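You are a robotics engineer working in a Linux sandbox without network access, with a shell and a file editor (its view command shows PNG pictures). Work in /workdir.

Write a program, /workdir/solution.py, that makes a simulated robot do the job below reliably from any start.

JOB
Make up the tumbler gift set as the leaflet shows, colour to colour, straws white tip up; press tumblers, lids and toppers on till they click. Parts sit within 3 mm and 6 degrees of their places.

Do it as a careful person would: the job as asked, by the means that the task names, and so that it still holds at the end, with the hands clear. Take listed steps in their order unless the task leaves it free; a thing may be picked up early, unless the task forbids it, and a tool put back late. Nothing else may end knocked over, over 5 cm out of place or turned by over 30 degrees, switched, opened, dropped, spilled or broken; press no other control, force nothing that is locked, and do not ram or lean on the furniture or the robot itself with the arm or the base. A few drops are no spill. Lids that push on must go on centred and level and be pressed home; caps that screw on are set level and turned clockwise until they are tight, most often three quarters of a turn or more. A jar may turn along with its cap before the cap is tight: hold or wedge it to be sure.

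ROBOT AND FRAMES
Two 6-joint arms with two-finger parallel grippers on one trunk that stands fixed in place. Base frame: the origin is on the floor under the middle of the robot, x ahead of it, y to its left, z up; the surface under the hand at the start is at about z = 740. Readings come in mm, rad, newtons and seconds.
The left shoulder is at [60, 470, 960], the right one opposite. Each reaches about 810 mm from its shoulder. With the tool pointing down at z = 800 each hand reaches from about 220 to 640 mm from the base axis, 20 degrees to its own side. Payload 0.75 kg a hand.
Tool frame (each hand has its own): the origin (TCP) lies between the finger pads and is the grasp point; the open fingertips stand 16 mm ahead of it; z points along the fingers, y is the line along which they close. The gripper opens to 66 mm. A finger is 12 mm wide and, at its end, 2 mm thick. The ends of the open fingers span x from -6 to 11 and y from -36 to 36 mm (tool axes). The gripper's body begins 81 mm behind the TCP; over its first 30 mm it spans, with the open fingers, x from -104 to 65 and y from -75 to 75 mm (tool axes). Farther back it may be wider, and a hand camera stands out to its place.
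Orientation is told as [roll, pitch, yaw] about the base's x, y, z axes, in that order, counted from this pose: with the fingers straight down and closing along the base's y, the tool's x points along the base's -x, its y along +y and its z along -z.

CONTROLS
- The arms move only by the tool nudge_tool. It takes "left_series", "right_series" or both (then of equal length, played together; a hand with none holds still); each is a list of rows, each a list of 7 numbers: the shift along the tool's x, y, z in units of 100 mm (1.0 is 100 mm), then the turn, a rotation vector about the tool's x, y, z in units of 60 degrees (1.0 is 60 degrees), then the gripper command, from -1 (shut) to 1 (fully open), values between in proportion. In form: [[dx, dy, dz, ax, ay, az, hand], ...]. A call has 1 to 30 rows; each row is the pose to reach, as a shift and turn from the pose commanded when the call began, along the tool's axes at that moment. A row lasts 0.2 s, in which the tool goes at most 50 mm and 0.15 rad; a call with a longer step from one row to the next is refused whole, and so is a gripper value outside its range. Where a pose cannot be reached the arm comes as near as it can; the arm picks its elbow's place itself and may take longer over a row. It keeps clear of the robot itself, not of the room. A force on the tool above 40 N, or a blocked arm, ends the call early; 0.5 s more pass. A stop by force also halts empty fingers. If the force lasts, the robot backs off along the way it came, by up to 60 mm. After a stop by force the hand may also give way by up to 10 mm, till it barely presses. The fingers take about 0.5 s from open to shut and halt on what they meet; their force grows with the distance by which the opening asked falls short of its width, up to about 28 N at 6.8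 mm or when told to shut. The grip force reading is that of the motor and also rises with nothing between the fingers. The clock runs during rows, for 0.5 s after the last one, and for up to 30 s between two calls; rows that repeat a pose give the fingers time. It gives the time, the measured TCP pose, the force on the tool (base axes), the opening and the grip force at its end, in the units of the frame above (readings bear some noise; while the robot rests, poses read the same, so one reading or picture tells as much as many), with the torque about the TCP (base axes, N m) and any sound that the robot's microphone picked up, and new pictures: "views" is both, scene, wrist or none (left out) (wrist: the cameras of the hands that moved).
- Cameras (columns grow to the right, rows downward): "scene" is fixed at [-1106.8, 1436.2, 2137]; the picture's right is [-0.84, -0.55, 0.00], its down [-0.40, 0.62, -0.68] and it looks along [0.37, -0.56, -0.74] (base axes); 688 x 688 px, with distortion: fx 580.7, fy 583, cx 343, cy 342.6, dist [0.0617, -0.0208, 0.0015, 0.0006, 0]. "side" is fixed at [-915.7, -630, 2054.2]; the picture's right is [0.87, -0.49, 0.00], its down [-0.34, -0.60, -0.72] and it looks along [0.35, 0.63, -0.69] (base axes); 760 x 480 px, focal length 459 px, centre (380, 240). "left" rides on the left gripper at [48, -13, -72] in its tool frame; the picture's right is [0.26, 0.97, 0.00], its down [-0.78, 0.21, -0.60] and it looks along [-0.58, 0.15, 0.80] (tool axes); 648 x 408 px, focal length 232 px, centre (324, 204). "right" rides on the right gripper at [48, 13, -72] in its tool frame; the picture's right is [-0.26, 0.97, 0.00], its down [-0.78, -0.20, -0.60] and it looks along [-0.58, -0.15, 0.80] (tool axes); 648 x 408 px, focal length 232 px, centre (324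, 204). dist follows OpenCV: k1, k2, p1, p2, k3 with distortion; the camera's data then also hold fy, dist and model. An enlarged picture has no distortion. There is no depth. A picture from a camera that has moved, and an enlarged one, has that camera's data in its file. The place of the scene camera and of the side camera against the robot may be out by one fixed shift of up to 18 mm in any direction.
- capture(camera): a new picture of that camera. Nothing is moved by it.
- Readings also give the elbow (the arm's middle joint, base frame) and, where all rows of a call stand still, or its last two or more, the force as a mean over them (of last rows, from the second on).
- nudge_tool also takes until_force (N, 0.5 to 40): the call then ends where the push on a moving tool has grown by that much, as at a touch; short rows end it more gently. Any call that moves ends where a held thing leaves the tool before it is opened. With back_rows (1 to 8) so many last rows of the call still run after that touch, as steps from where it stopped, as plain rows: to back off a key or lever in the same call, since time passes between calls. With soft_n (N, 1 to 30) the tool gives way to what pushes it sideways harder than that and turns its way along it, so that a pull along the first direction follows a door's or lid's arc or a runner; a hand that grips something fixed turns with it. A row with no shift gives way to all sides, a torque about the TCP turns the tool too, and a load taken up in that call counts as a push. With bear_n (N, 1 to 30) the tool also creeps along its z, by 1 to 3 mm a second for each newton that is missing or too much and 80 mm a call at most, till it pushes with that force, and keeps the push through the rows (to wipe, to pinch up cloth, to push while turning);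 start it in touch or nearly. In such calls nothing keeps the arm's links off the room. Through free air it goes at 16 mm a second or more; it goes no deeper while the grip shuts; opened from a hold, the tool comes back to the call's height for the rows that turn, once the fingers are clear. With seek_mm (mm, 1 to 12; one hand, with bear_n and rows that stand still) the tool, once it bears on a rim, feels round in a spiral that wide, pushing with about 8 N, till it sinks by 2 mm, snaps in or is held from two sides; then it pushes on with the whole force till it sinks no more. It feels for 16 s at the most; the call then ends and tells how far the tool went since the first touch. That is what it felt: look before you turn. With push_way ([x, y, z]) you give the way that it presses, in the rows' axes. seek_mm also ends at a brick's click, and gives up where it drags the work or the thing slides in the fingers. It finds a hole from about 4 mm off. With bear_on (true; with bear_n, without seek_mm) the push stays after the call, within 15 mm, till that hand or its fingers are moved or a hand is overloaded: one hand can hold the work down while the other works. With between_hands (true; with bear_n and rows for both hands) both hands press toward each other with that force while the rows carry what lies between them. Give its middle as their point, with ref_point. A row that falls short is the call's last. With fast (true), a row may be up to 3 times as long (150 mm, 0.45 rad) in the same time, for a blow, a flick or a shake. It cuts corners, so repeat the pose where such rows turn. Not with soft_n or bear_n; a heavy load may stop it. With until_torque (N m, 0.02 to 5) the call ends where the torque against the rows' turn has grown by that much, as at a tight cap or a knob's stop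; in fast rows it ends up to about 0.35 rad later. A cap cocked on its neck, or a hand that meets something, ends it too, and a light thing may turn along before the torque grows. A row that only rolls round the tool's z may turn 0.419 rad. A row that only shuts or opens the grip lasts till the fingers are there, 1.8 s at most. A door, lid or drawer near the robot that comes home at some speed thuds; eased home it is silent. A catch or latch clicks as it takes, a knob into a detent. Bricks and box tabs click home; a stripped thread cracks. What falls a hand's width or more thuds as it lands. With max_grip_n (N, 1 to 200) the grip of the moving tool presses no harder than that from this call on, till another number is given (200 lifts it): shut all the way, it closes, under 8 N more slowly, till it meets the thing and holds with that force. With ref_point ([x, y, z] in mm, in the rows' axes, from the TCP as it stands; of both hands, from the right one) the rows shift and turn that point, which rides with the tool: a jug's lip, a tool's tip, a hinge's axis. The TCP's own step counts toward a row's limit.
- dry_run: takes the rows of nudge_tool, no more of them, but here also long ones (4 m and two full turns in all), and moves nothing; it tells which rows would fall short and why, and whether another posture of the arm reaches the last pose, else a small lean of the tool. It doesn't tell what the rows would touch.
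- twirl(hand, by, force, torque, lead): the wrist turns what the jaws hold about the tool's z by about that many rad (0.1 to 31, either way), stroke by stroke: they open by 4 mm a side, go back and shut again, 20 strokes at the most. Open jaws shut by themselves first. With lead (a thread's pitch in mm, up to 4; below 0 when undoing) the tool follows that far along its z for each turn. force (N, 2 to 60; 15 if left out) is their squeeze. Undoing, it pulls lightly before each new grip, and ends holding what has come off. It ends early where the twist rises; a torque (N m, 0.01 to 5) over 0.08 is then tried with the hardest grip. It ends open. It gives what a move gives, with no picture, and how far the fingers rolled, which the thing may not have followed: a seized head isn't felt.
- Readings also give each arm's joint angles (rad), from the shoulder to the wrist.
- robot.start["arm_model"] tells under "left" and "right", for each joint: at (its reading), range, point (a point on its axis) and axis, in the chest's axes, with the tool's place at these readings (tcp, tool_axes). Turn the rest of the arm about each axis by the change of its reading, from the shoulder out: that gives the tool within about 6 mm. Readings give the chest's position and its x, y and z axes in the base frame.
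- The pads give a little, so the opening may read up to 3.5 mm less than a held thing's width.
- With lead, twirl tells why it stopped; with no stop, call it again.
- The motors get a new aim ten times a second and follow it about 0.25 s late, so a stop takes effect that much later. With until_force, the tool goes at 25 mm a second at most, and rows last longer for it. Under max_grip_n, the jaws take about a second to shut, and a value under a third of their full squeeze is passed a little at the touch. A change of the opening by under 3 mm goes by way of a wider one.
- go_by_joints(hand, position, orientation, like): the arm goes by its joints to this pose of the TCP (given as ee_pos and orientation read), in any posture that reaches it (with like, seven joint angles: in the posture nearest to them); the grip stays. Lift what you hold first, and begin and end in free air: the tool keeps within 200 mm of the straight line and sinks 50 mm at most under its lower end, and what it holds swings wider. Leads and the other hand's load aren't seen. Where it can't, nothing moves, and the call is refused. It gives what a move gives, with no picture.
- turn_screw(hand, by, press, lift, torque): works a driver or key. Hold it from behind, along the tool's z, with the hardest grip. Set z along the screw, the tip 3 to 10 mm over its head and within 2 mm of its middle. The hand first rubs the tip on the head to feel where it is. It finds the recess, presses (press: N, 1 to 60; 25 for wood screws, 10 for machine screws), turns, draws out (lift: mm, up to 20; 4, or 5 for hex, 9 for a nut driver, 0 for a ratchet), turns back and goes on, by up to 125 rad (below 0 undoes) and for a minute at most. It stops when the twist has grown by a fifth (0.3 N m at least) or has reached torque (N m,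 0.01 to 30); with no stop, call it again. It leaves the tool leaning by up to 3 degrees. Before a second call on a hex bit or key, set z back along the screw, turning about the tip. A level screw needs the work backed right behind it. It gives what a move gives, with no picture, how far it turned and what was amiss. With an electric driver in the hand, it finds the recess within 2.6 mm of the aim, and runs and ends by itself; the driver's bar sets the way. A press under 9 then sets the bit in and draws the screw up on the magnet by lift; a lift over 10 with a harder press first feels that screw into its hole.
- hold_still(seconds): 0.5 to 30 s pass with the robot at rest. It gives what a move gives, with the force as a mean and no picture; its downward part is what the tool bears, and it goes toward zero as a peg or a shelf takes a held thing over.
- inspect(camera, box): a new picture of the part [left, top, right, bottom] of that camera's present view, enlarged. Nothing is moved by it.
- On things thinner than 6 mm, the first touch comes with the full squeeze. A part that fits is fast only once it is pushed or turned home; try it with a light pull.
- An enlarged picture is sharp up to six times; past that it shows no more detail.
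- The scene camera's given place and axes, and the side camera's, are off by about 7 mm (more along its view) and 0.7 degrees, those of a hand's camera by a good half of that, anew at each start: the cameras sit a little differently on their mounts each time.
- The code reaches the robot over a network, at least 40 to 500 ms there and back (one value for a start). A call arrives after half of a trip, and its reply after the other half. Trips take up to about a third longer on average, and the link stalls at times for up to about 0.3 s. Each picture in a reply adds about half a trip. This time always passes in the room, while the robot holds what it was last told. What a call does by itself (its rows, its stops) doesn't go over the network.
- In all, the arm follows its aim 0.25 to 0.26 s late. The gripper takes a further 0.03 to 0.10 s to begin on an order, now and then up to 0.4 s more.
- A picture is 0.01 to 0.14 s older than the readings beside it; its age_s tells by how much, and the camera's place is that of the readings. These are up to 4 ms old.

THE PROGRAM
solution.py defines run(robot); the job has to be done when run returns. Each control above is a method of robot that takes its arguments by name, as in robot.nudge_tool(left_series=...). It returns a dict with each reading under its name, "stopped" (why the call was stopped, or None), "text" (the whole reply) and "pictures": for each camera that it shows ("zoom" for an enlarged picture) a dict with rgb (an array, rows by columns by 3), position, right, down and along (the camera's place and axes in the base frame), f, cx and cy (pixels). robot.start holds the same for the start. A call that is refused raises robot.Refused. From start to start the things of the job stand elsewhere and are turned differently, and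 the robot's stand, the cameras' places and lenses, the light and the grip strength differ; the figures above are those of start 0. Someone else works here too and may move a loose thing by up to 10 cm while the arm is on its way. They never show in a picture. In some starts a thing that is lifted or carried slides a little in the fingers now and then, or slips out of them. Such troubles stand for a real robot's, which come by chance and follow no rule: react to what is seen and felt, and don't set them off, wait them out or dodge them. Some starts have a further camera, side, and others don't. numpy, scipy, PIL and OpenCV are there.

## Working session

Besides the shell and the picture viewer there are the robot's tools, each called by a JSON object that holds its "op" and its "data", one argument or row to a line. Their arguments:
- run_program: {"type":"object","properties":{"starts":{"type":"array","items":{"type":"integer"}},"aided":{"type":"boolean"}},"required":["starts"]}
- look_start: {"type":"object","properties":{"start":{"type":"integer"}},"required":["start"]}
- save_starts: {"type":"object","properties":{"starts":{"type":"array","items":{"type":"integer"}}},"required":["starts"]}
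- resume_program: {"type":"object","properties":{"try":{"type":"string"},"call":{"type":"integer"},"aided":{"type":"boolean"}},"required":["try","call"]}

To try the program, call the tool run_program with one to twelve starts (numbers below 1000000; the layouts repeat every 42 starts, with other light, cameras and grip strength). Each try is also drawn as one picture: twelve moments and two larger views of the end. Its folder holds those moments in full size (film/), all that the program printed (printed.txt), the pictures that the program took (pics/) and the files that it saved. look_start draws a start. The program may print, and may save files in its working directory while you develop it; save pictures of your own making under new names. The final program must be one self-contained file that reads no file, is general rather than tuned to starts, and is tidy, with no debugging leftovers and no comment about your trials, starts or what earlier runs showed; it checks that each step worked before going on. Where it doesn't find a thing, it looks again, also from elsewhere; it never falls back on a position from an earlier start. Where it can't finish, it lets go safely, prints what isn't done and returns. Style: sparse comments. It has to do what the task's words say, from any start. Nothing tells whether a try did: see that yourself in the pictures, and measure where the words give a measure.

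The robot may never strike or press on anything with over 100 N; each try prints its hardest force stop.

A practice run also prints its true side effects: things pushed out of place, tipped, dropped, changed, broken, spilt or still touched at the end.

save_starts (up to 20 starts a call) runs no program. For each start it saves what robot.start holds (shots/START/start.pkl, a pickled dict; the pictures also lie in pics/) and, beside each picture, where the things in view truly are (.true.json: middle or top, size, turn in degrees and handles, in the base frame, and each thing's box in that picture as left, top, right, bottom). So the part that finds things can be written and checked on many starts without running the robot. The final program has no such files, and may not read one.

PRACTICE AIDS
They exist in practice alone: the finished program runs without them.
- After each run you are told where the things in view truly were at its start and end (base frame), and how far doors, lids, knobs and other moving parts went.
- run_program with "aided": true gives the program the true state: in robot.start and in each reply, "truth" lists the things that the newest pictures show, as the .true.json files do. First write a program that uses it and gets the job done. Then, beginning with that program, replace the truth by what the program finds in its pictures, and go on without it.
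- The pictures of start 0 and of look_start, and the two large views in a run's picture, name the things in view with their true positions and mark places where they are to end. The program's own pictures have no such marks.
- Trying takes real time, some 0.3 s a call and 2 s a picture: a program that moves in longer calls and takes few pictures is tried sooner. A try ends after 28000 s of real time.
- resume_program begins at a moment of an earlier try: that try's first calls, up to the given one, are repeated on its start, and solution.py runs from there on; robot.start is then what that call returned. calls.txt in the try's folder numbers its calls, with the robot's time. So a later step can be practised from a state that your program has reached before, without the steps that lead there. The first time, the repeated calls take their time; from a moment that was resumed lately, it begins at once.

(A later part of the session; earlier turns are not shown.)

View /workdir/pics/m.png

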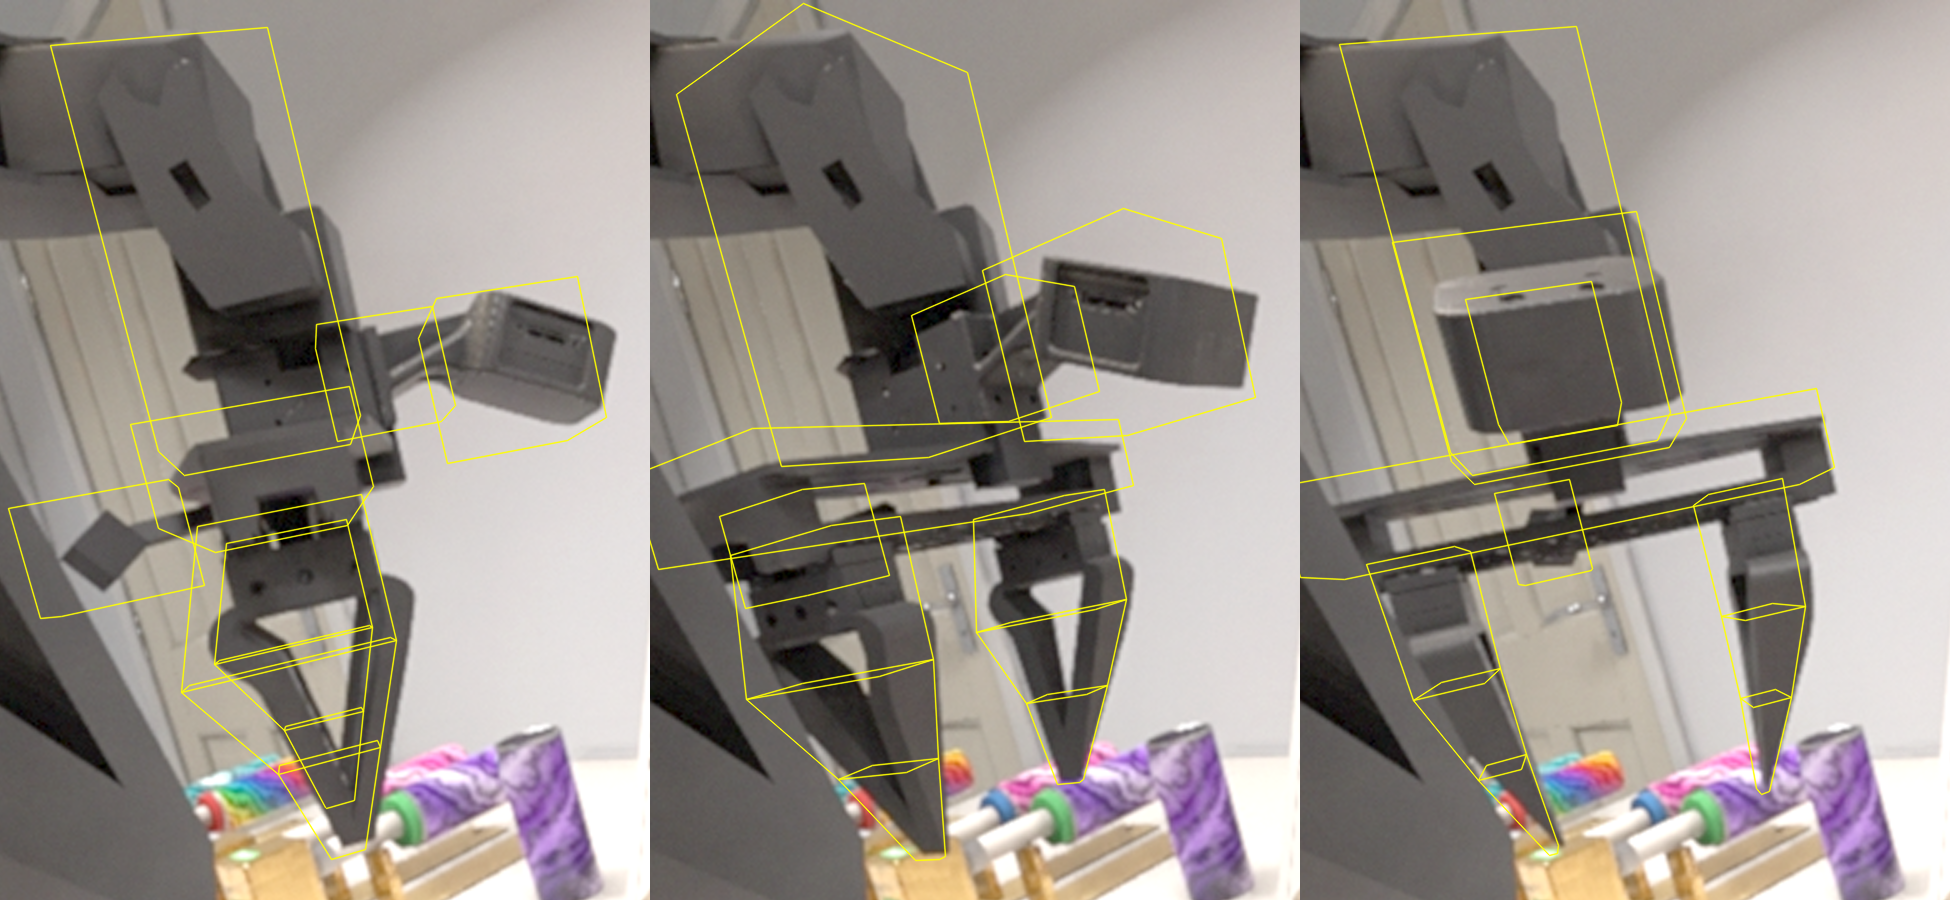

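```bash
cd /workdir; ls; ls dev runs; cat dev/base.py
```

```text
dev
lay.py
pics
runs
shots
solution.py
start0
dev:
004_start3.poses
004_start8.poses
ba0.py
base.py
e2.py
e3.py
e4.py
fing0.py
fing1.py
mont.py
ov0.py
t1.py
t2.py
t3.py
t4.py
t5.py
t6.py
vis0.py

runs:
003_start0
004_start3
004_start8
005_start3
006_start3
import numpy as np, pickle, time, os
from scipy.spatial.transform import Rotation as Rot
R0=np.diag([-1.,1.,-1.])
def rv(v): return Rot.from_rotvec(v).as_matrix()
def lg(R): return Rot.from_matrix(R).as_rotvec()
def ori2R(o): return Rot.from_euler('xyz',o).as_matrix()@R0
def R2ori(R): return Rot.from_matrix(R@R0).as_euler('xyz')
def toolR(yaw,tilt,roll=0.):
    return rv([0,0,np.radians(yaw)])@rv([0,-np.radians(tilt),0])@R0@rv([0,0,np.radians(roll)])
def Rz(a): c,s=np.cos(a),np.sin(a); return np.array([[c,-s,0],[s,c,0],[0,0,1.]])
def Ry(a): c,s=np.cos(a),np.sin(a); return np.array([[c,0,s],[0,1.,0],[-s,0,c]])
L1,L2,L3,A1=np.hypot(300,59.55),300.,199.8,np.arctan2(59.55,300)
SH={'left':np.array([60,470,960.]),'right':np.array([60,-470,960.])}
SG={'left':-1,'right':1}
LO=np.array([-3.054,-1.815,0.035,-3.054,-1.833,-3.054]); HI=np.array([3.054,1.2217,3.107,3.054,2.199,3.054])
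def fk(h,q,full=False):
    s=SG[h]; A=Rz(s*q[0]); e=SH[h]+A@Ry(q[1]+A1)@[0,0,L1]; B=A@Ry(q[1]+q[2]); w=e+B[:,2]*L2
    C=B@Rz(s*q[3]); D=C@Ry(q[4]); R=D@Rz(s*q[5]); p=w+R[:,2]*L3
    if not full: return p,R
    ax=np.array([[0,0,s],A[:,1],A[:,1],s*B[:,2],C[:,1],s*D[:,2]]); pt=np.array([SH[h],SH[h],e,w,w,w])
    return p,R,np.vstack([np.cross(ax,p-pt).T,ax.T]),e,w
def ik(h,p,R,near):
    s=SG[h]; d=p-R[:,2]*L3-SH[h]; r=np.hypot(d[0],d[1]); D=np.hypot(r,d[2])
    if D>L1+L2-.5: return None
    q0=s*np.arctan2(d[1],d[0]); b=np.arctan2(r,d[2])
    q1=b-np.arccos((L1**2+D*D-L2**2)/(2*L1*D))-A1; f=b+np.arccos((L2**2+D*D-L1**2)/(2*L2*D))
    M=(Rz(s*q0)@Ry(f)).T@R; best=None
    for k in(1,-1):
        q=np.array([q0,q1,f-q1,s*np.arctan2(k*M[1,2],k*M[0,2]),k*np.arccos(np.clip(M[2,2],-1,1)),s*np.arctan2(k*M[2,1],-k*M[2,0])])
        if (q>=LO).all() and (q<=HI).all() and (best is None or np.abs(q-near).sum()<np.abs(best-near).sum()): best=q
    return best
def qread(o,h): return np.array(o[h+'_joint angles'],float)[[0,1,3,4,5,6]]
class Bot:
    def __init__(s,robot):
        s.r=robot; s.last=robot.start; s.log=[('start',{},robot.start)]
        s.qc={h:s.q(h) for h in('left','right')}
        s.grip={'left':1.,'right':1.}
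    def pose(s,h): return np.array(s.last[h+'_ee_pos'],float),ori2R(s.last[h+'_orientation'])
    def q(s,h): return qread(s.last,h)
    def call(s,name,**k):
        t=time.time(); o=getattr(s.r,name)(**k); s.log.append((name,k,o)); o['wall']=time.time()-t
        if 'left_ee_pos' in o: s.last=o
        return o
    def rows(s,h,qs,**k):
        p0,Ra=fk(h,s.qc[h]); rows=[]
        for q in qs:
            p,R=fk(h,q)
            rows.append([*map(float,Ra.T@(p-p0)/100),*map(float,lg(Ra.T@R)/np.radians(60)),float(s.grip[h])])
        o=s.call('nudge_tool',**{h+'_series':rows},**k)
        s.qc[h]=np.array(qs[-1]); o['qc']=dict(s.qc)
        if o['stopped'] or 'out of reach' in o['text']: print('STOP',o['stopped'],[l for l in o['text'].split('\n') if 'reach' in l]); s.qc[h]=s.q(h)
        return o
    def goq(s,h,q,hold=0,grip=None,**k):
        if grip is not None: s.grip[h]=grip
        q0=s.qc[h]; n=1
        while 1:
            qs=[q0+(q-q0)*i/n for i in range(n+1)]; F=[fk(h,a) for a in qs]
            if np.abs(q-q0).max()/n<.2 and all(np.linalg.norm(a[0]-b[0])<40 and np.linalg.norm(lg(a[1].T@b[1]))<.13 for a,b in zip(F,F[1:])): break
            n+=1
        qs=qs[1:]+[q]*hold
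        while len(qs)>30: s.rows(h,qs[:20]); qs=qs[20:]
        return s.rows(h,qs,**k)
    def go(s,h,p,R,**k):
        q=ik(h,np.array(p,float),R,s.qc[h]); assert q is not None
        return s.goq(h,q,**k)
    def absq(s,h,q):
        p,R=fk(h,q); o=s.call('go_by_joints',hand=h,position=[*map(float,p)],orientation=[*map(float,R2ori(R))],like=[*map(float,np.insert(q,2,0))])
        s.qc[h]=np.array(q); o['qc']=dict(s.qc); return o
    def show(s,h,tag=''):
        p,R=s.pose(h); c,Rc=fk(h,s.qc[h]); o=s.last
        print(tag,'t',o['time_s'],'p',p,'err',np.round(p-c,1),'dq',np.round(1000*(s.q(h)-s.qc[h])),'F',o[h+'_wrist_force'],'gap',o[h+'_finger_gap'],o[h+'_gripper_force'],'q',s.q(h))
    def zoomc(s,h,c,P,half=54):
        d=np.array(P)-c['position']; z=d@c['along']; u=c['cx']+c['f']*(d@c['right'])/z; v=c['cy']+c['f']*(d@c['down'])/z
        hv=half*408/648; u=np.clip(u,half,648-half); v=np.clip(v,hv,408-hv)
        return s.call('inspect',camera=h,box=[int(u-half),int(v-hv),int(u+half),int(v+hv)])
    def truth(s):
        T={}
        for n,k,o in s.log:
            for t in o.get('truth') or []: T[t['name']]=t
        return T
    def save(s): pickle.dump(s.log,open('log.pkl','wb'))
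```

```bash
cd /workdir; cat dev/vis0.py; cat dev/fing1.py; cat dev/t4.py | head -80; cat lay.py
```

```text
from base import *
import cv2
HUE={'pink':(326,21),'teal':(177,19),'purple':(259,22),'wood':(26,13),'yellow':(49,12)}
def ramp(x,a,b): return np.clip((x-a)/(b-a),0,1)
def tint(im,col):
    a=im[...,0]-(im[...,1]+im[...,2])/2; b=(im[...,1]-im[...,2])*.866; c=np.hypot(a,b); h,w=HUE[col]
    d=np.abs((np.degrees(np.arctan2(b,a))-h+180)%360-180)
    return ramp(d,w*1.3,w*.7)*ramp(c/(im.max(-1)+1),.15,.3)*ramp(c,6,14)
def gain(rgb):
    im=rgb.astype(np.float32); mx=im.max(2); mn=im.min(2); m=(mx>90)&(mx<245)&(mx-mn<.25*mx)
    return (1/np.median(im[m]/im[m].mean(1,keepdims=True),0)).astype(np.float32)
class View:
    def __init__(s,pic,g):
        s.im=pic['rgb'].astype(np.float32)*g; s.f=pic['f']; s.c=np.array([pic['cx'],pic['cy']])-.5
        u,_,v=np.linalg.svd(np.stack([pic['right'],pic['down'],pic['along']],1)); s.R=u@v; s.p=np.array(pic['position'],float)
        s.R0=s.R.copy(); s.p0=s.p.copy(); s.maps={}
        s.dark=cv2.dilate(cv2.morphologyEx((s.im.max(2)<55).astype(np.uint8),cv2.MORPH_OPEN,np.ones((9,9))),np.ones((9,9)))
    def tint(s,c):
        if c not in s.maps: s.maps[c]=tint(cv2.GaussianBlur(s.im,(0,0),.7),c).astype(np.float32)
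        return s.maps[c]
    def proj(s,X):
        d=(X-s.p)@s.R; return s.c+s.f*d[...,:2]/np.maximum(d[...,2:],1)
    def grad(s,X,n):
        d=(X-s.p)@s.R
        return (np.c_[n,-(n*d[:,:2]).sum(1)/d[:,2]]*(s.f/d[:,2:]))@s.R.T
def at(im,uv): 
    return cv2.remap(im,uv[...,0].astype(np.float32),uv[...,1].astype(np.float32),cv2.INTER_LINEAR,borderMode=cv2.BORDER_REPLICATE)
def frame(a):
    e=np.cross([0,1.,0] if abs(a[1])<.9 else [1.,0,0],a); e/=np.linalg.norm(e); return e,np.cross(a,e)
def outline(prof,O,a,eye,n=48):
    """silhouette samples of a solid of revolution: points, surface normals, radial, vertex id"""
    prof=np.array(prof,float); e1,e2=frame(a); ph=np.arange(n)*2*np.pi/n; U=np.outer(np.cos(ph),e1)+np.outer(np.sin(ph),e2)
    d=np.roll(prof,-1,0)-prof; N=np.c_[d[:,1],-d[:,0]]; N/=np.linalg.norm(N,axis=1,keepdims=True); out=[]
    for i,(r,z) in enumerate(prof):
        if r>0 and np.cross(np.r_[N[i-1],0],np.r_[N[i],0])[2]>0:
            X=O+r*U+z*a; v=eye-X; n1=N[i-1,0]*U+N[i-1,1]*a; n2=N[i,0]*U+N[i,1]*a; s1=(n1*v).sum(1); s2=(n2*v).sum(1); k=s1*s2<0
            nn=n1*np.abs(s2)[:,None]+n2*np.abs(s1)[:,None]
            out.append((X[k],nn[k],U[k],np.full(k.sum(),i)))
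        if N[i,0]>.7 and d[i,1]>4:
            v=eye-O-z*a; vr=np.hypot(v@e1,v@e2); c=(r-N[i,1]/N[i,0]*(v@a))/vr
            if abs(c)<1:
                t=np.linspace(0,1,max(4,int(d[i,1]/3)))[1:-1]
                for sg in(1,-1):
                    f=np.arctan2(v@e2,v@e1)+sg*np.arccos(c); u=np.cos(f)*e1+np.sin(f)*e2
                    out.append((O+np.outer(r+t*d[i,0],u)+np.outer(z+t*d[i,1],a),np.tile(N[i,0]*u+N[i,1]*a,(len(t),1)),np.tile(u,(len(t),1)),np.full(len(t),100+i)))
    return [np.concatenate(x) for x in zip(*out)]
def paint(mask,v,prof,O,a,val=1):
    e1,e2=frame(a); ph=np.arange(33)*2*np.pi/32; U=np.outer(np.cos(ph),e1)+np.outer(np.sin(ph),e2)
    C=[O+r*U+z*a for r,z in prof]
    if min(((c-v.p)@v.R[:,2]).min() for c in C)<10: return
    C=[np.round(np.clip(v.proj(c),-4000,4000)*8).astype(np.int32) for c in C]
    for A,B in zip(C,C[1:]+C[:1]):
        for k in range(32): cv2.fillConvexPoly(mask,np.array([A[k],A[k+1],B[k+1],B[k]]),val,8,3)
def normals(v,X,N):
    n=(N@v.R)[:,:2]; return n/np.linalg.norm(n,axis=1,keepdims=True)
def search(v,uv,n,col,w):
    t=np.arange(-w-3,w+3.1,.5); P=uv[:,None]+t[None,:,None]*n[:,None]; tg=n[:,::-1]*[1,-1]
    I=sum(at(v.im,P+k*tg[:,None]) for k in(-1,0,1))/3; T=tint(I,col)
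    G=I[:,2:]-I[:,:-2]; L=G.mean(2,keepdims=True); E=np.sqrt(((G-L)**2).sum(2)+.3*L[...,0]**2)[:,5:-5]
    ins=np.maximum(T[:,3:-9],T[:,1:-11]); outs=np.minimum(T[:,11:-1],T[:,12:])
    S=E*ins*(1-outs); S[:,1:-1]*=(E[:,1:-1]>=E[:,2:])&(E[:,1:-1]>=E[:,:-2]); S[:,[0,-1]]=0
    S*=np.exp(-.5*(t[6:-6]/w)**2); j=np.clip(S.argmax(1),1,S.shape[1]-2); i=np.arange(len(j))
    a,b,c=E[i,j-1],E[i,j],E[i,j+1]; d=t[6:-6][j]+.25*np.clip((a-c)/(a-2*b+c-1e-6),-1,1)
    m=uv+d[:,None]*n; ok=(S[i,j]>4)&(m>3).all(1)&(m<np.array(v.im.shape[1::-1])-4).all(1)
    return d,ok
import fing0
from fing0 import *
def segs(F,gap,s):
    xa0,xa,ya,xb,xc0,t,xc,yc,yb=F; out=[]
    for k in(1,-1):
        P=lambda x,y,z:np.array([x,k*(gap/2+y),z])
        out+=[(P(xa0,yb,16),P(xa,ya,-14),np.array([-1,-k,0.])),(P(xa0,yb,16),P(xa0+12,yb,16+xb),np.array([0,-k,1.])),(P(xc0,t,16),P(xc,yc,-4),np.array([1,k,1.]))]
    return out
fing0.segs=segs
def cam(y,h):
    p,R=camtool(h); return p+y[:3],rv(y[3:]/57.3)@R
def coarse(v,F):
    p,R=camtool(v.h); g=np.arange(-14,14.1,1.5); T=np.stack(np.meshgrid(g,g,g),-1).reshape(-1,3); sc=-(T**2).sum(1)*.01
    D=cv2.GaussianBlur(ramp(v.im.max(2),95,55).astype(np.float32),(0,0),1.5)
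    for A,B,o in segs(F,v.gap,0):
        X=A+np.outer(np.linspace(.1,.9,6),B-A); N=np.cross(A-p,B-p); N*=np.sign(N@o); n=(N@R)[:2]; n/=np.linalg.norm(n)
        d=(X[None]-p-T[:,None])@R; uv=v.c+v.f*d[...,:2]/d[...,2:]; sc=sc+(at(D,uv-3*n)-at(D,uv+3*n)).sum(1)
    return np.r_[T[sc.argmax()],0,0,0]
if __name__=='__main__':
  L=pickle.load(open('/workdir/runs/006_start3/log.pkl','rb')); G=[[],[]]
  for n,k,o in L:
    if o.get('tag',[0])[0]=='finger':
        h=o['tag'][1]; v=View(o['pictures'][h],np.ones(3,np.float32)); v.h=h; v.gap=o[h+'_finger_gap']
        if v.gap>20: G[h=='right'].append(v)
  for s in range(30):
    o=pickle.load(open(f'/workdir/shots/{s}/start.pkl','rb'))
    for h in SH: v=View(o['pictures'][h],np.ones(3,np.float32)); v.h=h; v.gap=66.; G.append([v])
  F=np.array([-6,-16,2.7,0,6.5,1,14,5,0]); Y=np.array([coarse(g[0],F) for g in G])
  for w in(6,4,3,2,2):
    M=[[edges(v,*cam(y,v.h),F,v.gap,w) for v in g] for g,y in zip(G,Y)]
    def f1(F,y,g,m): return np.concatenate([resid(v,*cam(y,v.h),F,v.gap,mm) for v,mm in zip(g,m)])
    for it in range(4):
        H=np.zeros((9+6*len(G),)*2); b=np.zeros(len(H)); rr=[]
        for i,(g,y,m) in enumerate(zip(G,Y,M)):
            r=f1(F,y,g,m); z=np.r_[F,y]; J=np.array([(f1((z+e)[:9],(z+e)[9:],g,m)-r)/1e-3 for e in np.eye(15)*1e-3]).T; W=1/(1+(r/(w/5))**2)/.6**2*(4 if i<2 else 1)
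            ix=np.r_[:9,9+6*i:15+6*i]; H[np.ix_(ix,ix)]+=J.T@(J*W[:,None]); b[ix]-=J.T@(W*r); rr.append(np.median(np.abs(r)))
            P=1/np.array([4,4,4,.25,.25,.25])**2; H[ix[9:],ix[9:]]+=P; b[ix[9:]]-=P*y
        H[:9,:9]+=np.eye(9)*.01
        x=np.linalg.solve(H,b); F=F+x[:9]; Y=Y+x[9:].reshape(-1,6)
    print(w,F,np.sqrt(np.diag(np.linalg.inv(H)))[:9],np.median(rr))
  print(Y.mean(0),Y.std(0)); print(Y[[0,1,8,9,18,19]]); print(np.round(rr,2))
from base import *
np.set_printoptions(linewidth=200,suppress=True,precision=2)
def gtau(h,q):
    p,R,J,e,w=fk(h,q,True); ax=J[3:].T; pts=[SH[h],SH[h],e,w,w,w]
    ms=[(.8,(SH[h]+2*e)/3,2),(.74,e*.4+w*.6,3),(.7,w+R[:,2]*90-R[:,0]*15,6)]
    return np.array([sum(m*9.81*np.cross(c-pts[j],[0,0,-1])@ax[j] for m,c,n in ms if j<n) for j in range(6)])/1000
def data(run,h):
    D=[]
    for v in pickle.load(open(f'{run}.poses','rb')):
        if v['h']!=h: continue
        o=v['o']; q=ik(h,np.array(o[h+'_ee_pos']),ori2R(o[h+'_orientation']),qread(o,h)); p,R,J,e,w=fk(h,q,True)
        y=np.r_[v['p']-v['p0'],lg(v['R']@v['R0'].T)]; d=v['p0']-p
        Jc=J.copy(); Jc[:3]+=np.cross(J[3:].T,d).T
        M=np.zeros((6,6)); M[:3,:3]=R; M[3:,3:]=R
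        Jm=J.copy(); Jm[:3]/=1000; tau=Jm.T@np.r_[o[h+'_wrist_force'],o[h+'_torque']]
        D.append(dict(y=y,Jc=Jc,M=M,q=q,cov=v['cov'],g=gtau(h,q),tau=tau,R=R,d=d,dq=q-o['qc'][h] if 'qc' in o else np.zeros(6)))
    return D
if __name__=='__main__':
 for run in('004_start3','004_start8'):
  for h in SH:
    D=data(run,h)[1:]; print('=====',run,h)
    for name,F in (('off',lambda d:[d['Jc'],d['M']]),('off+flex',lambda d:[d['Jc'],d['M'],(d['Jc']*d['g'])[:,1:5]]),('off+flex+base',lambda d:[d['Jc'],d['M'],(d['Jc']*d['g'])[:,1:5],np.eye(6)]),
       ('off+flex+sign',lambda d:[d['Jc'],d['M'],(d['Jc']*d['g'])[:,1:5],d['Jc']*np.tanh(d['g']/.03)*[0,0,0,1,0,1]]),
       ('off+flex+dq',lambda d:[d['Jc'],d['M'],(d['Jc']*d['g'])[:,1:5],d['Jc']*d['dq']*100]),):
        A=[np.hstack(F(d)) for d in D]; W=[np.linalg.inv(d['cov']+np.diag([.3**2]*3+[.001**2]*3)) for d in D]
        n=A[0].shape[1]; P=np.full(n,1/.1**2); P[6:9]=1/4**2; P[9:12]=1/.007**2
        if 'base' in name: P[-6:-3]=1/5**2
        x=np.linalg.solve(sum(a.T@w@a for a,w in zip(A,W))+np.diag(P),sum(a.T@w@d['y'] for a,w,d in zip(A,W,D)))
        r=np.array([d['y']-a@x for a,d in zip(A,D)]); print(name,'res',r[:,:3].std(0),np.degrees(r[:,3:].std(0)),'off',np.degrees(x[:6]),'cam',x[6:9],np.degrees(x[9:12]),'rest',np.degrees(x[12:]))
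    print('meas sd',np.median([np.sqrt(np.diag(d['cov'])) for d in D],0)*[1,1,1,57,57,57])
import json,glob,sys,pickle
import numpy as np
def truth(s):
    d={}
    for f in glob.glob(f'shots/{s}/pics/*.true.json'):
        for t in json.load(open(f))['things']: d[t['name']]=t
    return d
if __name__=='__main__':
  for s in range(30):
    d=truth(s)
    st=pickle.load(open(f'shots/{s}/start.pkl','rb'))
    print('==',s,len(d),st['left_ee_pos'],st['right_ee_pos'], st['chest position'], st['arm_model']['left']['point'][1])
    print('  '.join(f"{n.replace('skinny ','').replace('straw lid','lid').replace('straw topper','top')}:{int(t['centre'][0])},{int(t['centre'][1])},{int(t['foot_top_z'][0])}"+(f" yaw{t['yaw']}" if 'stand' in n else '')+(f" TILT{t['tilt']}" if t['tilt'] else '') for n,t in sorted(d.items(),key=lambda a:a[0].split()[::-1])))
```

View /workdir/start0/pics/000_scene.png

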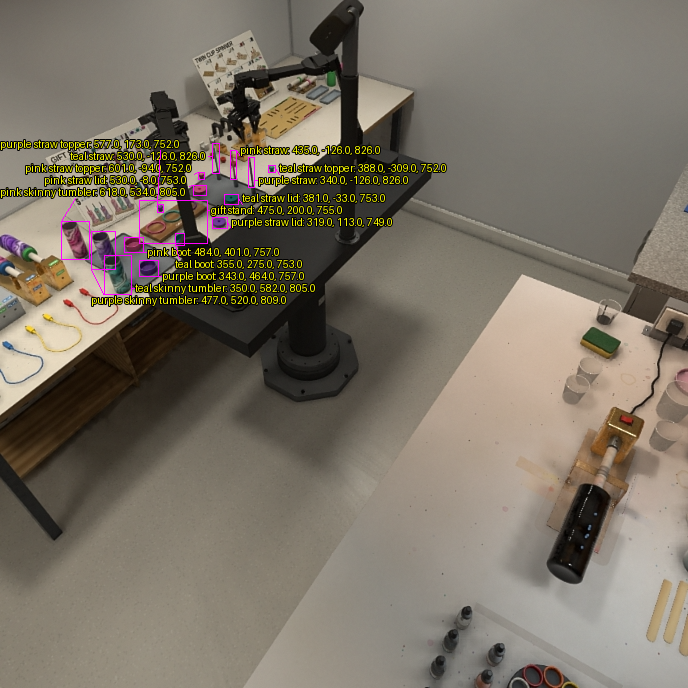

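```bash
cd /workdir; python3 lay.py | cut -c1-520 | head -64
```

```text
== 0 16 [354.7, 221.4, 1069.8] [329.6, -125.2, 1008.1] [-0.1, 0.2, 960.2] [60.0, 470.0, 0.0]
pink boot:484,401,744  purple boot:343,464,744  teal boot:355,275,740  pink lid:530,-8,744  purple lid:319,113,740  teal lid:381,-33,744  gift stand:475,200,740 yaw-90.0  pink straw:435,-126,744  purple straw:340,-126,744  teal straw:530,-126,744  pink top:601,-94,740  purple top:577,173,740  teal top:388,-309,740  pink tumbler:618,534,740  purple tumbler:477,520,744  teal tumbler:350,582,740
== 1 16 [436.8, 237.3, 979.7] [285.1, -42.1, 1042.3] [0.1, -0.3, 960.3] [60.0, 470.0, 0.0]
pink boot:441,460,744  purple boot:620,534,740  teal boot:537,393,744  pink lid:459,-183,740  purple lid:318,152,740  teal lid:343,62,739 TILT6  gift stand:527,191,740 yaw85.0  pink straw:462,-125,744  purple straw:367,-124,744  teal straw:557,-125,744  pink top:388,-19,744  purple top:473,8,744  teal top:407,-89,744  pink tumbler:330,495,744  purple tumbler:419,594,740  teal tumbler:332,274,740
== 2 16 [345.1, 70.8, 958.2] [342.8, -312.1, 1053.8] [-0.0, -0.1, 960.2] [60.0, 470.0, 0.0]
pink boot:686,314,740  purple boot:289,89,740  teal boot:373,266,744  pink lid:298,-13,740  purple lid:340,-154,744  teal lid:333,-385,740  gift stand:450,51,740 yaw-89.0  pink straw:385,-276,744  purple straw:290,-276,744  teal straw:480,-276,744  pink top:447,-227,744  purple top:506,-211,744  teal top:452,-370,740  pink tumbler:357,361,744  purple tumbler:454,248,744  teal tumbler:309,457,740
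== 3 16 [336.3, 108.0, 1018.9] [316.8, -156.8, 1066.9] [-0.0, -0.1, 960.2] [60.0, 470.0, 0.0]
pink boot:447,339,744  purple boot:349,72,740  teal boot:530,314,744  pink lid:522,-153,744  purple lid:346,174,740  teal lid:408,-102,744  gift stand:463,118,740 yaw85.0  pink straw:435,-226,744  purple straw:340,-226,744  teal straw:530,-226,744  pink top:314,-10,740  purple top:642,-167,740  teal top:465,-289,740  pink tumbler:340,498,740  purple tumbler:708,429,740  teal tumbler:358,385,744
== 4 16 [349.8, 42.1, 957.8] [341.8, -240.4, 1072.3] [0.0, 0.1, 960.1] [60.0, 470.0, 0.0]
pink boot:455,411,740  purple boot:483,198,744  teal boot:565,292,744  pink lid:577,-22,740  purple lid:461,-475,740  teal lid:555,-197,744  gift stand:475,0,740 yaw-90.0  pink straw:447,-319,744  purple straw:353,-325,744  teal straw:542,-313,744  pink top:321,-96,740  purple top:389,-327,744  teal top:379,-176,744  pink tumbler:372,394,740  purple tumbler:353,56,740  teal tumbler:386,262,744
== 5 16 [324.5, 140.8, 1022.6] [263.9, -118.9, 1065.7] [-0.2, -0.2, 960.1] [60.0, 470.0, 0.0]
pink boot:648,538,740  purple boot:348,152,740  teal boot:584,225,740  pink lid:336,-226,740  purple lid:465,-73,744  teal lid:411,10,744 TILT1  gift stand:475,200,740 yaw-90.0  pink straw:435,-126,744  purple straw:340,-126,744  teal straw:530,-126,744  pink top:318,74,740  purple top:495,-240,740  teal top:386,-132,744  pink tumbler:357,419,744  purple tumbler:433,613,740  teal tumbler:312,320,740
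== 6 16 [350.7, 35.5, 1003.9] [352.0, -327.1, 1032.6] [0.1, -0.1, 960.2] [60.0, 470.0, 0.0]
pink boot:474,208,744  purple boot:384,191,744  teal boot:410,42,740  pink lid:537,-279,744 TILT1  purple lid:422,-249,744  teal lid:463,-439,740  gift stand:531,-44,740 yaw-88.0  pink straw:415,-367,744  purple straw:320,-362,744  teal straw:510,-372,744  pink top:373,-27,740  purple top:340,-124,740  teal top:375,-321,744  pink tumbler:703,322,740  purple tumbler:464,353,740  teal tumbler:316,46,740
== 7 16 [348.2, 58.3, 1005.2] [416.6, -292.6, 1053.9] [-0.1, -0.0, 960.1] [60.0, 470.0, 0.0]
pink boot:422,209,744  purple boot:354,82,740  teal boot:517,209,744  pink lid:432,-411,740  purple lid:337,-489,740  teal lid:302,-26,740  gift stand:502,-2,740 yaw-78.0  pink straw:433,-320,744  purple straw:338,-322,744  teal straw:528,-318,744  pink top:351,-118,740  purple top:368,-294,744  teal top:697,-329,740  pink tumbler:314,273,744  purple tumbler:450,316,744  teal tumbler:330,408,740
== 8 16 [372.6, 189.1, 1002.1] [313.1, -164.5, 1087.8] [-0.1, 0.1, 959.9] [60.0, 470.0, 0.0]
pink boot:357,154,740  purple boot:362,496,740  teal boot:413,345,744  pink lid:351,45,740  purple lid:428,-167,744  teal lid:475,-367,740  gift stand:483,95,740 yaw-92.0  pink straw:435,-226,744  purple straw:340,-226,744  teal straw:530,-226,744  pink top:630,-281,740  purple top:581,48,740  teal top:373,-40,740  pink tumbler:590,224,740  purple tumbler:516,415,744  teal tumbler:325,324,744
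== 9 16 [399.2, 243.5, 1027.9] [336.5, -103.4, 997.3] [-0.1, -0.0, 959.8] [60.0, 470.0, 0.0]
pink boot:694,593,740  purple boot:335,464,744  teal boot:528,344,740  pink lid:312,279,740  purple lid:411,56,744 TILT1  teal lid:310,131,740  gift stand:425,250,740 yaw-90.0  pink straw:385,-76,744  purple straw:290,-76,744  teal straw:480,-76,744  pink top:340,-193,740  purple top:444,-91,744  teal top:424,-32,744  pink tumbler:427,483,744  purple tumbler:577,638,740  teal tumbler:391,646,740
== 10 16 [358.9, 671.8, 949.1] [310.7, -168.6, 1073.1] [-0.1, 0.0, 960.1] [60.0, 470.0, 0.0]
pink boot:700,347,740  purple boot:342,343,744  teal boot:308,129,740  pink lid:660,-216,740  purple lid:391,-381,740  teal lid:463,-153,744  gift stand:512,97,740 yaw107.0  pink straw:435,-226,744  purple straw:340,-226,744  teal straw:530,-226,744  pink top:476,-358,740  purple top:293,-27,740  teal top:537,-177,744  pink tumbler:486,499,740  purple tumbler:518,343,744  teal tumbler:391,508,740
== 11 16 [351.0, 35.4, 1008.8] [393.7, -284.5, 1000.2] [-0.1, -0.0, 960.0] [60.0, 470.0, 0.0]
pink boot:585,119,740  purple boot:325,234,744  teal boot:467,202,744  pink lid:691,-281,740  purple lid:312,-89,740  teal lid:406,-505,740  gift stand:470,-10,740 yaw-88.0  pink straw:435,-326,744  purple straw:340,-326,744  teal straw:530,-326,744  pink top:582,-58,740  purple top:489,-297,744  teal top:620,-299,740  pink tumbler:456,310,744  purple tumbler:351,397,740  teal tumbler:681,392,740
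== 12 16 [412.7, 316.7, 1033.5] [281.6, -62.8, 1064.3] [0.1, -0.2, 959.9] [60.0, 470.0, 0.0]
pink boot:441,414,744  purple boot:305,237,740  teal boot:678,426,740  pink lid:306,-291,740  purple lid:431,-278,740  teal lid:327,-74,744  gift stand:514,144,740 yaw-110.0  pink straw:435,-176,744  purple straw:340,-176,744  teal straw:530,-176,744  pink top:346,132,740  purple top:301,57,740  teal top:390,-139,744  pink tumbler:530,456,744  purple tumbler:506,551,740  teal tumbler:399,552,740
== 13 16 [348.5, 55.3, 958.5] [360.8, -209.1, 1025.9] [-0.0, 0.1, 959.9] [60.0, 470.0, 0.0]
pink boot:352,324,744  purple boot:638,418,740  teal boot:512,312,744  pink lid:495,-144,744  purple lid:549,-279,739 TILT6  teal lid:328,-36,740  gift stand:523,99,740 yaw-112.0  pink straw:435,-226,744  purple straw:340,-226,744  teal straw:530,-226,744  pink top:715,-266,740  purple top:469,-300,740  teal top:345,-297,740  pink tumbler:322,508,740  purple tumbler:422,509,740  teal tumbler:360,161,740
== 14 16 [372.1, 189.7, 1007.5] [326.0, -135.4, 1001.4] [0.0, 0.0, 959.9] [60.0, 470.0, 0.0]
pink boot:430,448,744  purple boot:318,274,740  teal boot:582,264,740  pink lid:591,66,740  purple lid:310,93,740  teal lid:632,-67,740  gift stand:475,200,740 yaw-90.0  pink straw:435,-126,744  purple straw:340,-126,744  teal straw:530,-126,744  pink top:574,-196,740  purple top:433,-197,740  teal top:382,165,740  pink tumbler:477,588,740  purple tumbler:358,595,740  teal tumbler:542,441,744
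== 15 16 [348.0, 54.4, 957.6] [408.4, -309.0, 1016.4] [-0.0, -0.1, 960.0] [60.0, 470.0, 0.0]
pink boot:447,353,744  purple boot:340,314,744  teal boot:349,100,740  pink lid:327,-314,740  purple lid:700,-248,740  teal lid:310,1,740  gift stand:484,116,740 yaw-90.0  pink straw:435,-226,744  purple straw:340,-226,744  teal straw:530,-226,744  pink top:480,-317,740  purple top:590,28,740  teal top:412,-329,740  pink tumbler:336,496,740  purple tumbler:312,221,740  teal tumbler:347,395,744
== 16 16 [351.1, 227.6, 1077.3] [278.7, -74.5, 1051.7] [0.0, 0.0, 960.0] [60.0, 470.0, 0.0]
pink boot:307,579,740  purple boot:351,360,744  teal boot:411,102,740  pink lid:564,102,740  purple lid:464,-300,740  teal lid:340,-8,744  gift stand:425,219,740 yaw-175.0  pink straw:435,-126,744  purple straw:340,-126,744  teal straw:530,-126,744  pink top:532,22,744  purple top:388,-293,740  teal top:293,93,740  pink tumbler:558,416,744  purple tumbler:471,398,744  teal tumbler:362,456,744
== 17 16 [328.6, 131.0, 1022.1] [367.6, -197.7, 1009.6] [0.1, 0.1, 959.8] [60.0, 470.0, 0.0]
pink boot:422,355,744  purple boot:334,391,744  teal boot:522,355,744  pink lid:368,-311,740  purple lid:419,-159,744  teal lid:516,-96,744  gift stand:529,104,740 yaw-88.0  pink straw:439,-219,744  purple straw:344,-223,744  teal straw:533,-214,744  pink top:307,80,740  purple top:369,-397,740  teal top:380,-10,740  pink tumbler:584,488,740  purple tumbler:407,517,740  teal tumbler:327,210,740
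== 18 16 [312.6, 167.5, 1069.8] [337.5, -101.6, 1000.9] [0.0, -0.0, 960.0] [60.0, 470.0, 0.0]
pink boot:660,440,740  purple boot:333,368,744  teal boot:424,403,744  pink lid:471,-82,744  purple lid:377,-107,744  teal lid:342,-285,740  gift stand:385,157,740 yaw82.0  pink straw:390,-172,744  purple straw:295,-176,744  teal straw:485,-169,744  pink top:529,-250,740  purple top:517,137,740  teal top:491,92,740  pink tumbler:526,231,740  purple tumbler:605,529,740  teal tumbler:336,556,740
== 19 16 [281.6, 68.3, 1087.8] [261.6, -122.7, 1078.5] [-0.0, 0.2, 960.0] [60.0, 470.0, 0.0]
pink boot:378,52,740  purple boot:323,344,744  teal boot:446,359,744  pink lid:287,109,740  purple lid:376,-310,740  teal lid:504,-95,744  gift stand:497,110,740 yaw-87.0  pink straw:432,-212,744  purple straw:338,-210,744  teal straw:527,-215,744  pink top:631,-214,740  purple top:449,-296,740  teal top:321,-114,744  pink tumbler:515,494,740  purple tumbler:375,234,740  teal tumbler:321,502,740
== 20 16 [285.5, 46.1, 1047.1] [392.1, -302.4, 998.4] [0.1, 0.1, 959.9] [60.0, 470.0, 0.0]
pink boot:493,233,744  purple boot:317,246,744  teal boot:697,350,740  pink lid:537,-174,744 TILT1  purple lid:446,-162,744  teal lid:300,-198,744 TILT1  gift stand:475,58,740 yaw168.0  pink straw:440,-294,744  purple straw:347,-313,744  teal straw:533,-274,744  pink top:473,-278,744  purple top:383,-242,744  teal top:463,-226,744  pink tumbler:432,339,744  purple tumbler:612,438,740  teal tumbler:332,325,744
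== 21 16 [285.8, 46.7, 1052.8] [363.5, -289.8, 1024.7] [-0.2, -0.0, 960.1] [60.0, 470.0, 0.0]
pink boot:331,-35,740  purple boot:363,98,740  teal boot:436,410,740  pink lid:575,-96,740  purple lid:435,-208,744  teal lid:692,-380,740  gift stand:475,0,740 yaw-90.0  pink straw:435,-326,744  purple straw:340,-326,744  teal straw:530,-326,744  pink top:525,-211,744  purple top:354,-452,740  teal top:377,-258,744  pink tumbler:577,125,740  purple tumbler:328,226,744  teal tumbler:321,409,740
== 22 16 [442.8, 278.9, 989.5] [339.4, -91.4, 979.6] [-0.1, -0.1, 959.9] [60.0, 470.0, 0.0]
pink boot:349,235,740  purple boot:383,416,744  teal boot:580,206,740  pink lid:286,147,740  purple lid:516,-64,744  teal lid:379,-224,740  gift stand:475,200,740 yaw-90.0  pink straw:435,-126,744  purple straw:340,-126,744  teal straw:530,-126,744  pink top:494,-222,740  purple top:336,71,740  teal top:393,-82,744  pink tumbler:542,612,740  purple tumbler:518,402,744  teal tumbler:583,296,740
== 23 16 [334.6, 113.8, 1043.4] [374.9, -182.7, 993.2] [-0.3, 0.1, 960.1] [60.0, 470.0, 0.0]
pink boot:500,555,740  purple boot:402,355,744  teal boot:543,362,744  pink lid:635,252,740  purple lid:516,-61,744  teal lid:403,161,740  gift stand:527,134,740 yaw-91.0  pink straw:501,-176,744  purple straw:406,-174,744  teal straw:596,-179,744  pink top:350,-263,740  purple top:498,-316,740  teal top:437,-82,744  pink tumbler:694,496,740  purple tumbler:410,261,740  teal tumbler:481,457,744
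== 24 16 [327.5, 133.0, 1022.9] [383.1, -226.8, 980.5] [0.1, -0.0, 960.0] [60.0, 470.0, 0.0]
pink boot:351,211,740  purple boot:294,106,740  teal boot:452,393,744  pink lid:465,-145,744  purple lid:313,-16,740  teal lid:377,-118,744  gift stand:481,107,740 yaw-91.0  pink straw:435,-226,744  purple straw:340,-226,744  teal straw:530,-226,744  pink top:676,-264,740  purple top:381,-265,740 TILT5  teal top:586,-57,739 TILT6  pink tumbler:588,198,740  purple tumbler:608,432,740  teal tumbler:441,505,740
== 25 16 [278.1, 78.9, 1047.2] [394.5, -206.6, 1009.5] [-0.1, 0.1, 960.0] [60.0, 470.0, 0.0]
pink boot:493,148,740  purple boot:762,379,740  teal boot:364,160,740  pink lid:589,-201,744  purple lid:498,-222,744  teal lid:525,-408,740  gift stand:508,14,740 yaw0.0  pink straw:485,-276,744  purple straw:390,-276,744  teal straw:580,-276,744  pink top:334,-6,740  purple top:610,-280,744  teal top:445,-74,740  pink tumbler:545,341,744  purple tumbler:502,446,740  teal tumbler:447,360,744
== 26 16 [337.5, 104.8, 1008.3] [408.2, -272.7, 1037.3] [-0.0, -0.0, 959.8] [60.0, 470.0, 0.0]
pink boot:444,399,740  purple boot:421,200,744  teal boot:549,389,740  pink lid:497,-378,738 TILT7  purple lid:479,-486,740  teal lid:317,-14,740  gift stand:484,16,740 yaw-92.0  pink straw:435,-326,744  purple straw:340,-326,744  teal straw:530,-326,744  pink top:377,-110,740  purple top:576,-8,740  teal top:641,-352,740  pink tumbler:306,90,740  purple tumbler:709,306,740  teal tumbler:521,236,744
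== 27 16 [389.3, 148.5, 959.2] [309.1, -172.1, 1063.5] [0.2, 0.1, 960.2] [60.0, 470.0, 0.0]
pink boot:326,201,744  purple boot:320,57,740  teal boot:512,207,744  pink lid:339,-204,744  purple lid:338,-432,740  teal lid:461,-405,740  gift stand:475,0,740 yaw-90.0  pink straw:435,-326,744  purple straw:340,-326,744  teal straw:530,-326,744  pink top:580,-108,740  purple top:575,-17,740  teal top:325,-108,740  pink tumbler:579,44,740  purple tumbler:475,398,740  teal tumbler:362,375,740
== 28 16 [276.1, 88.0, 1058.0] [347.8, -232.5, 1084.8] [-0.1, 0.1, 959.8] [60.0, 470.0, 0.0]
pink boot:344,394,744  purple boot:442,382,744  teal boot:530,314,744  pink lid:520,-148,744  purple lid:597,-269,739 TILT7  teal lid:476,-364,740  gift stand:436,100,740 yaw111.0  pink straw:442,-221,744  purple straw:347,-222,744  teal straw:537,-220,744  pink top:478,-277,740  purple top:400,-409,740  teal top:271,-27,740  pink tumbler:291,501,740  purple tumbler:544,407,744  teal tumbler:563,492,740
== 29 16 [351.8, 26.1, 1005.9] [359.5, -356.9, 1053.0] [-0.0, -0.1, 960.0] [60.0, 470.0, 0.0]
pink boot:378,186,744  purple boot:333,90,740  teal boot:534,194,744  pink lid:521,-192,744 TILT1  purple lid:418,-201,744  teal lid:288,-71,740  gift stand:566,-5,740 yaw90.0  pink straw:435,-326,744  purple straw:340,-326,744  teal straw:530,-326,744  pink top:656,-323,740  purple top:346,-459,740  teal top:309,-224,744  pink tumbler:428,408,740  purple tumbler:338,282,744  teal tumbler:510,391,740
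```

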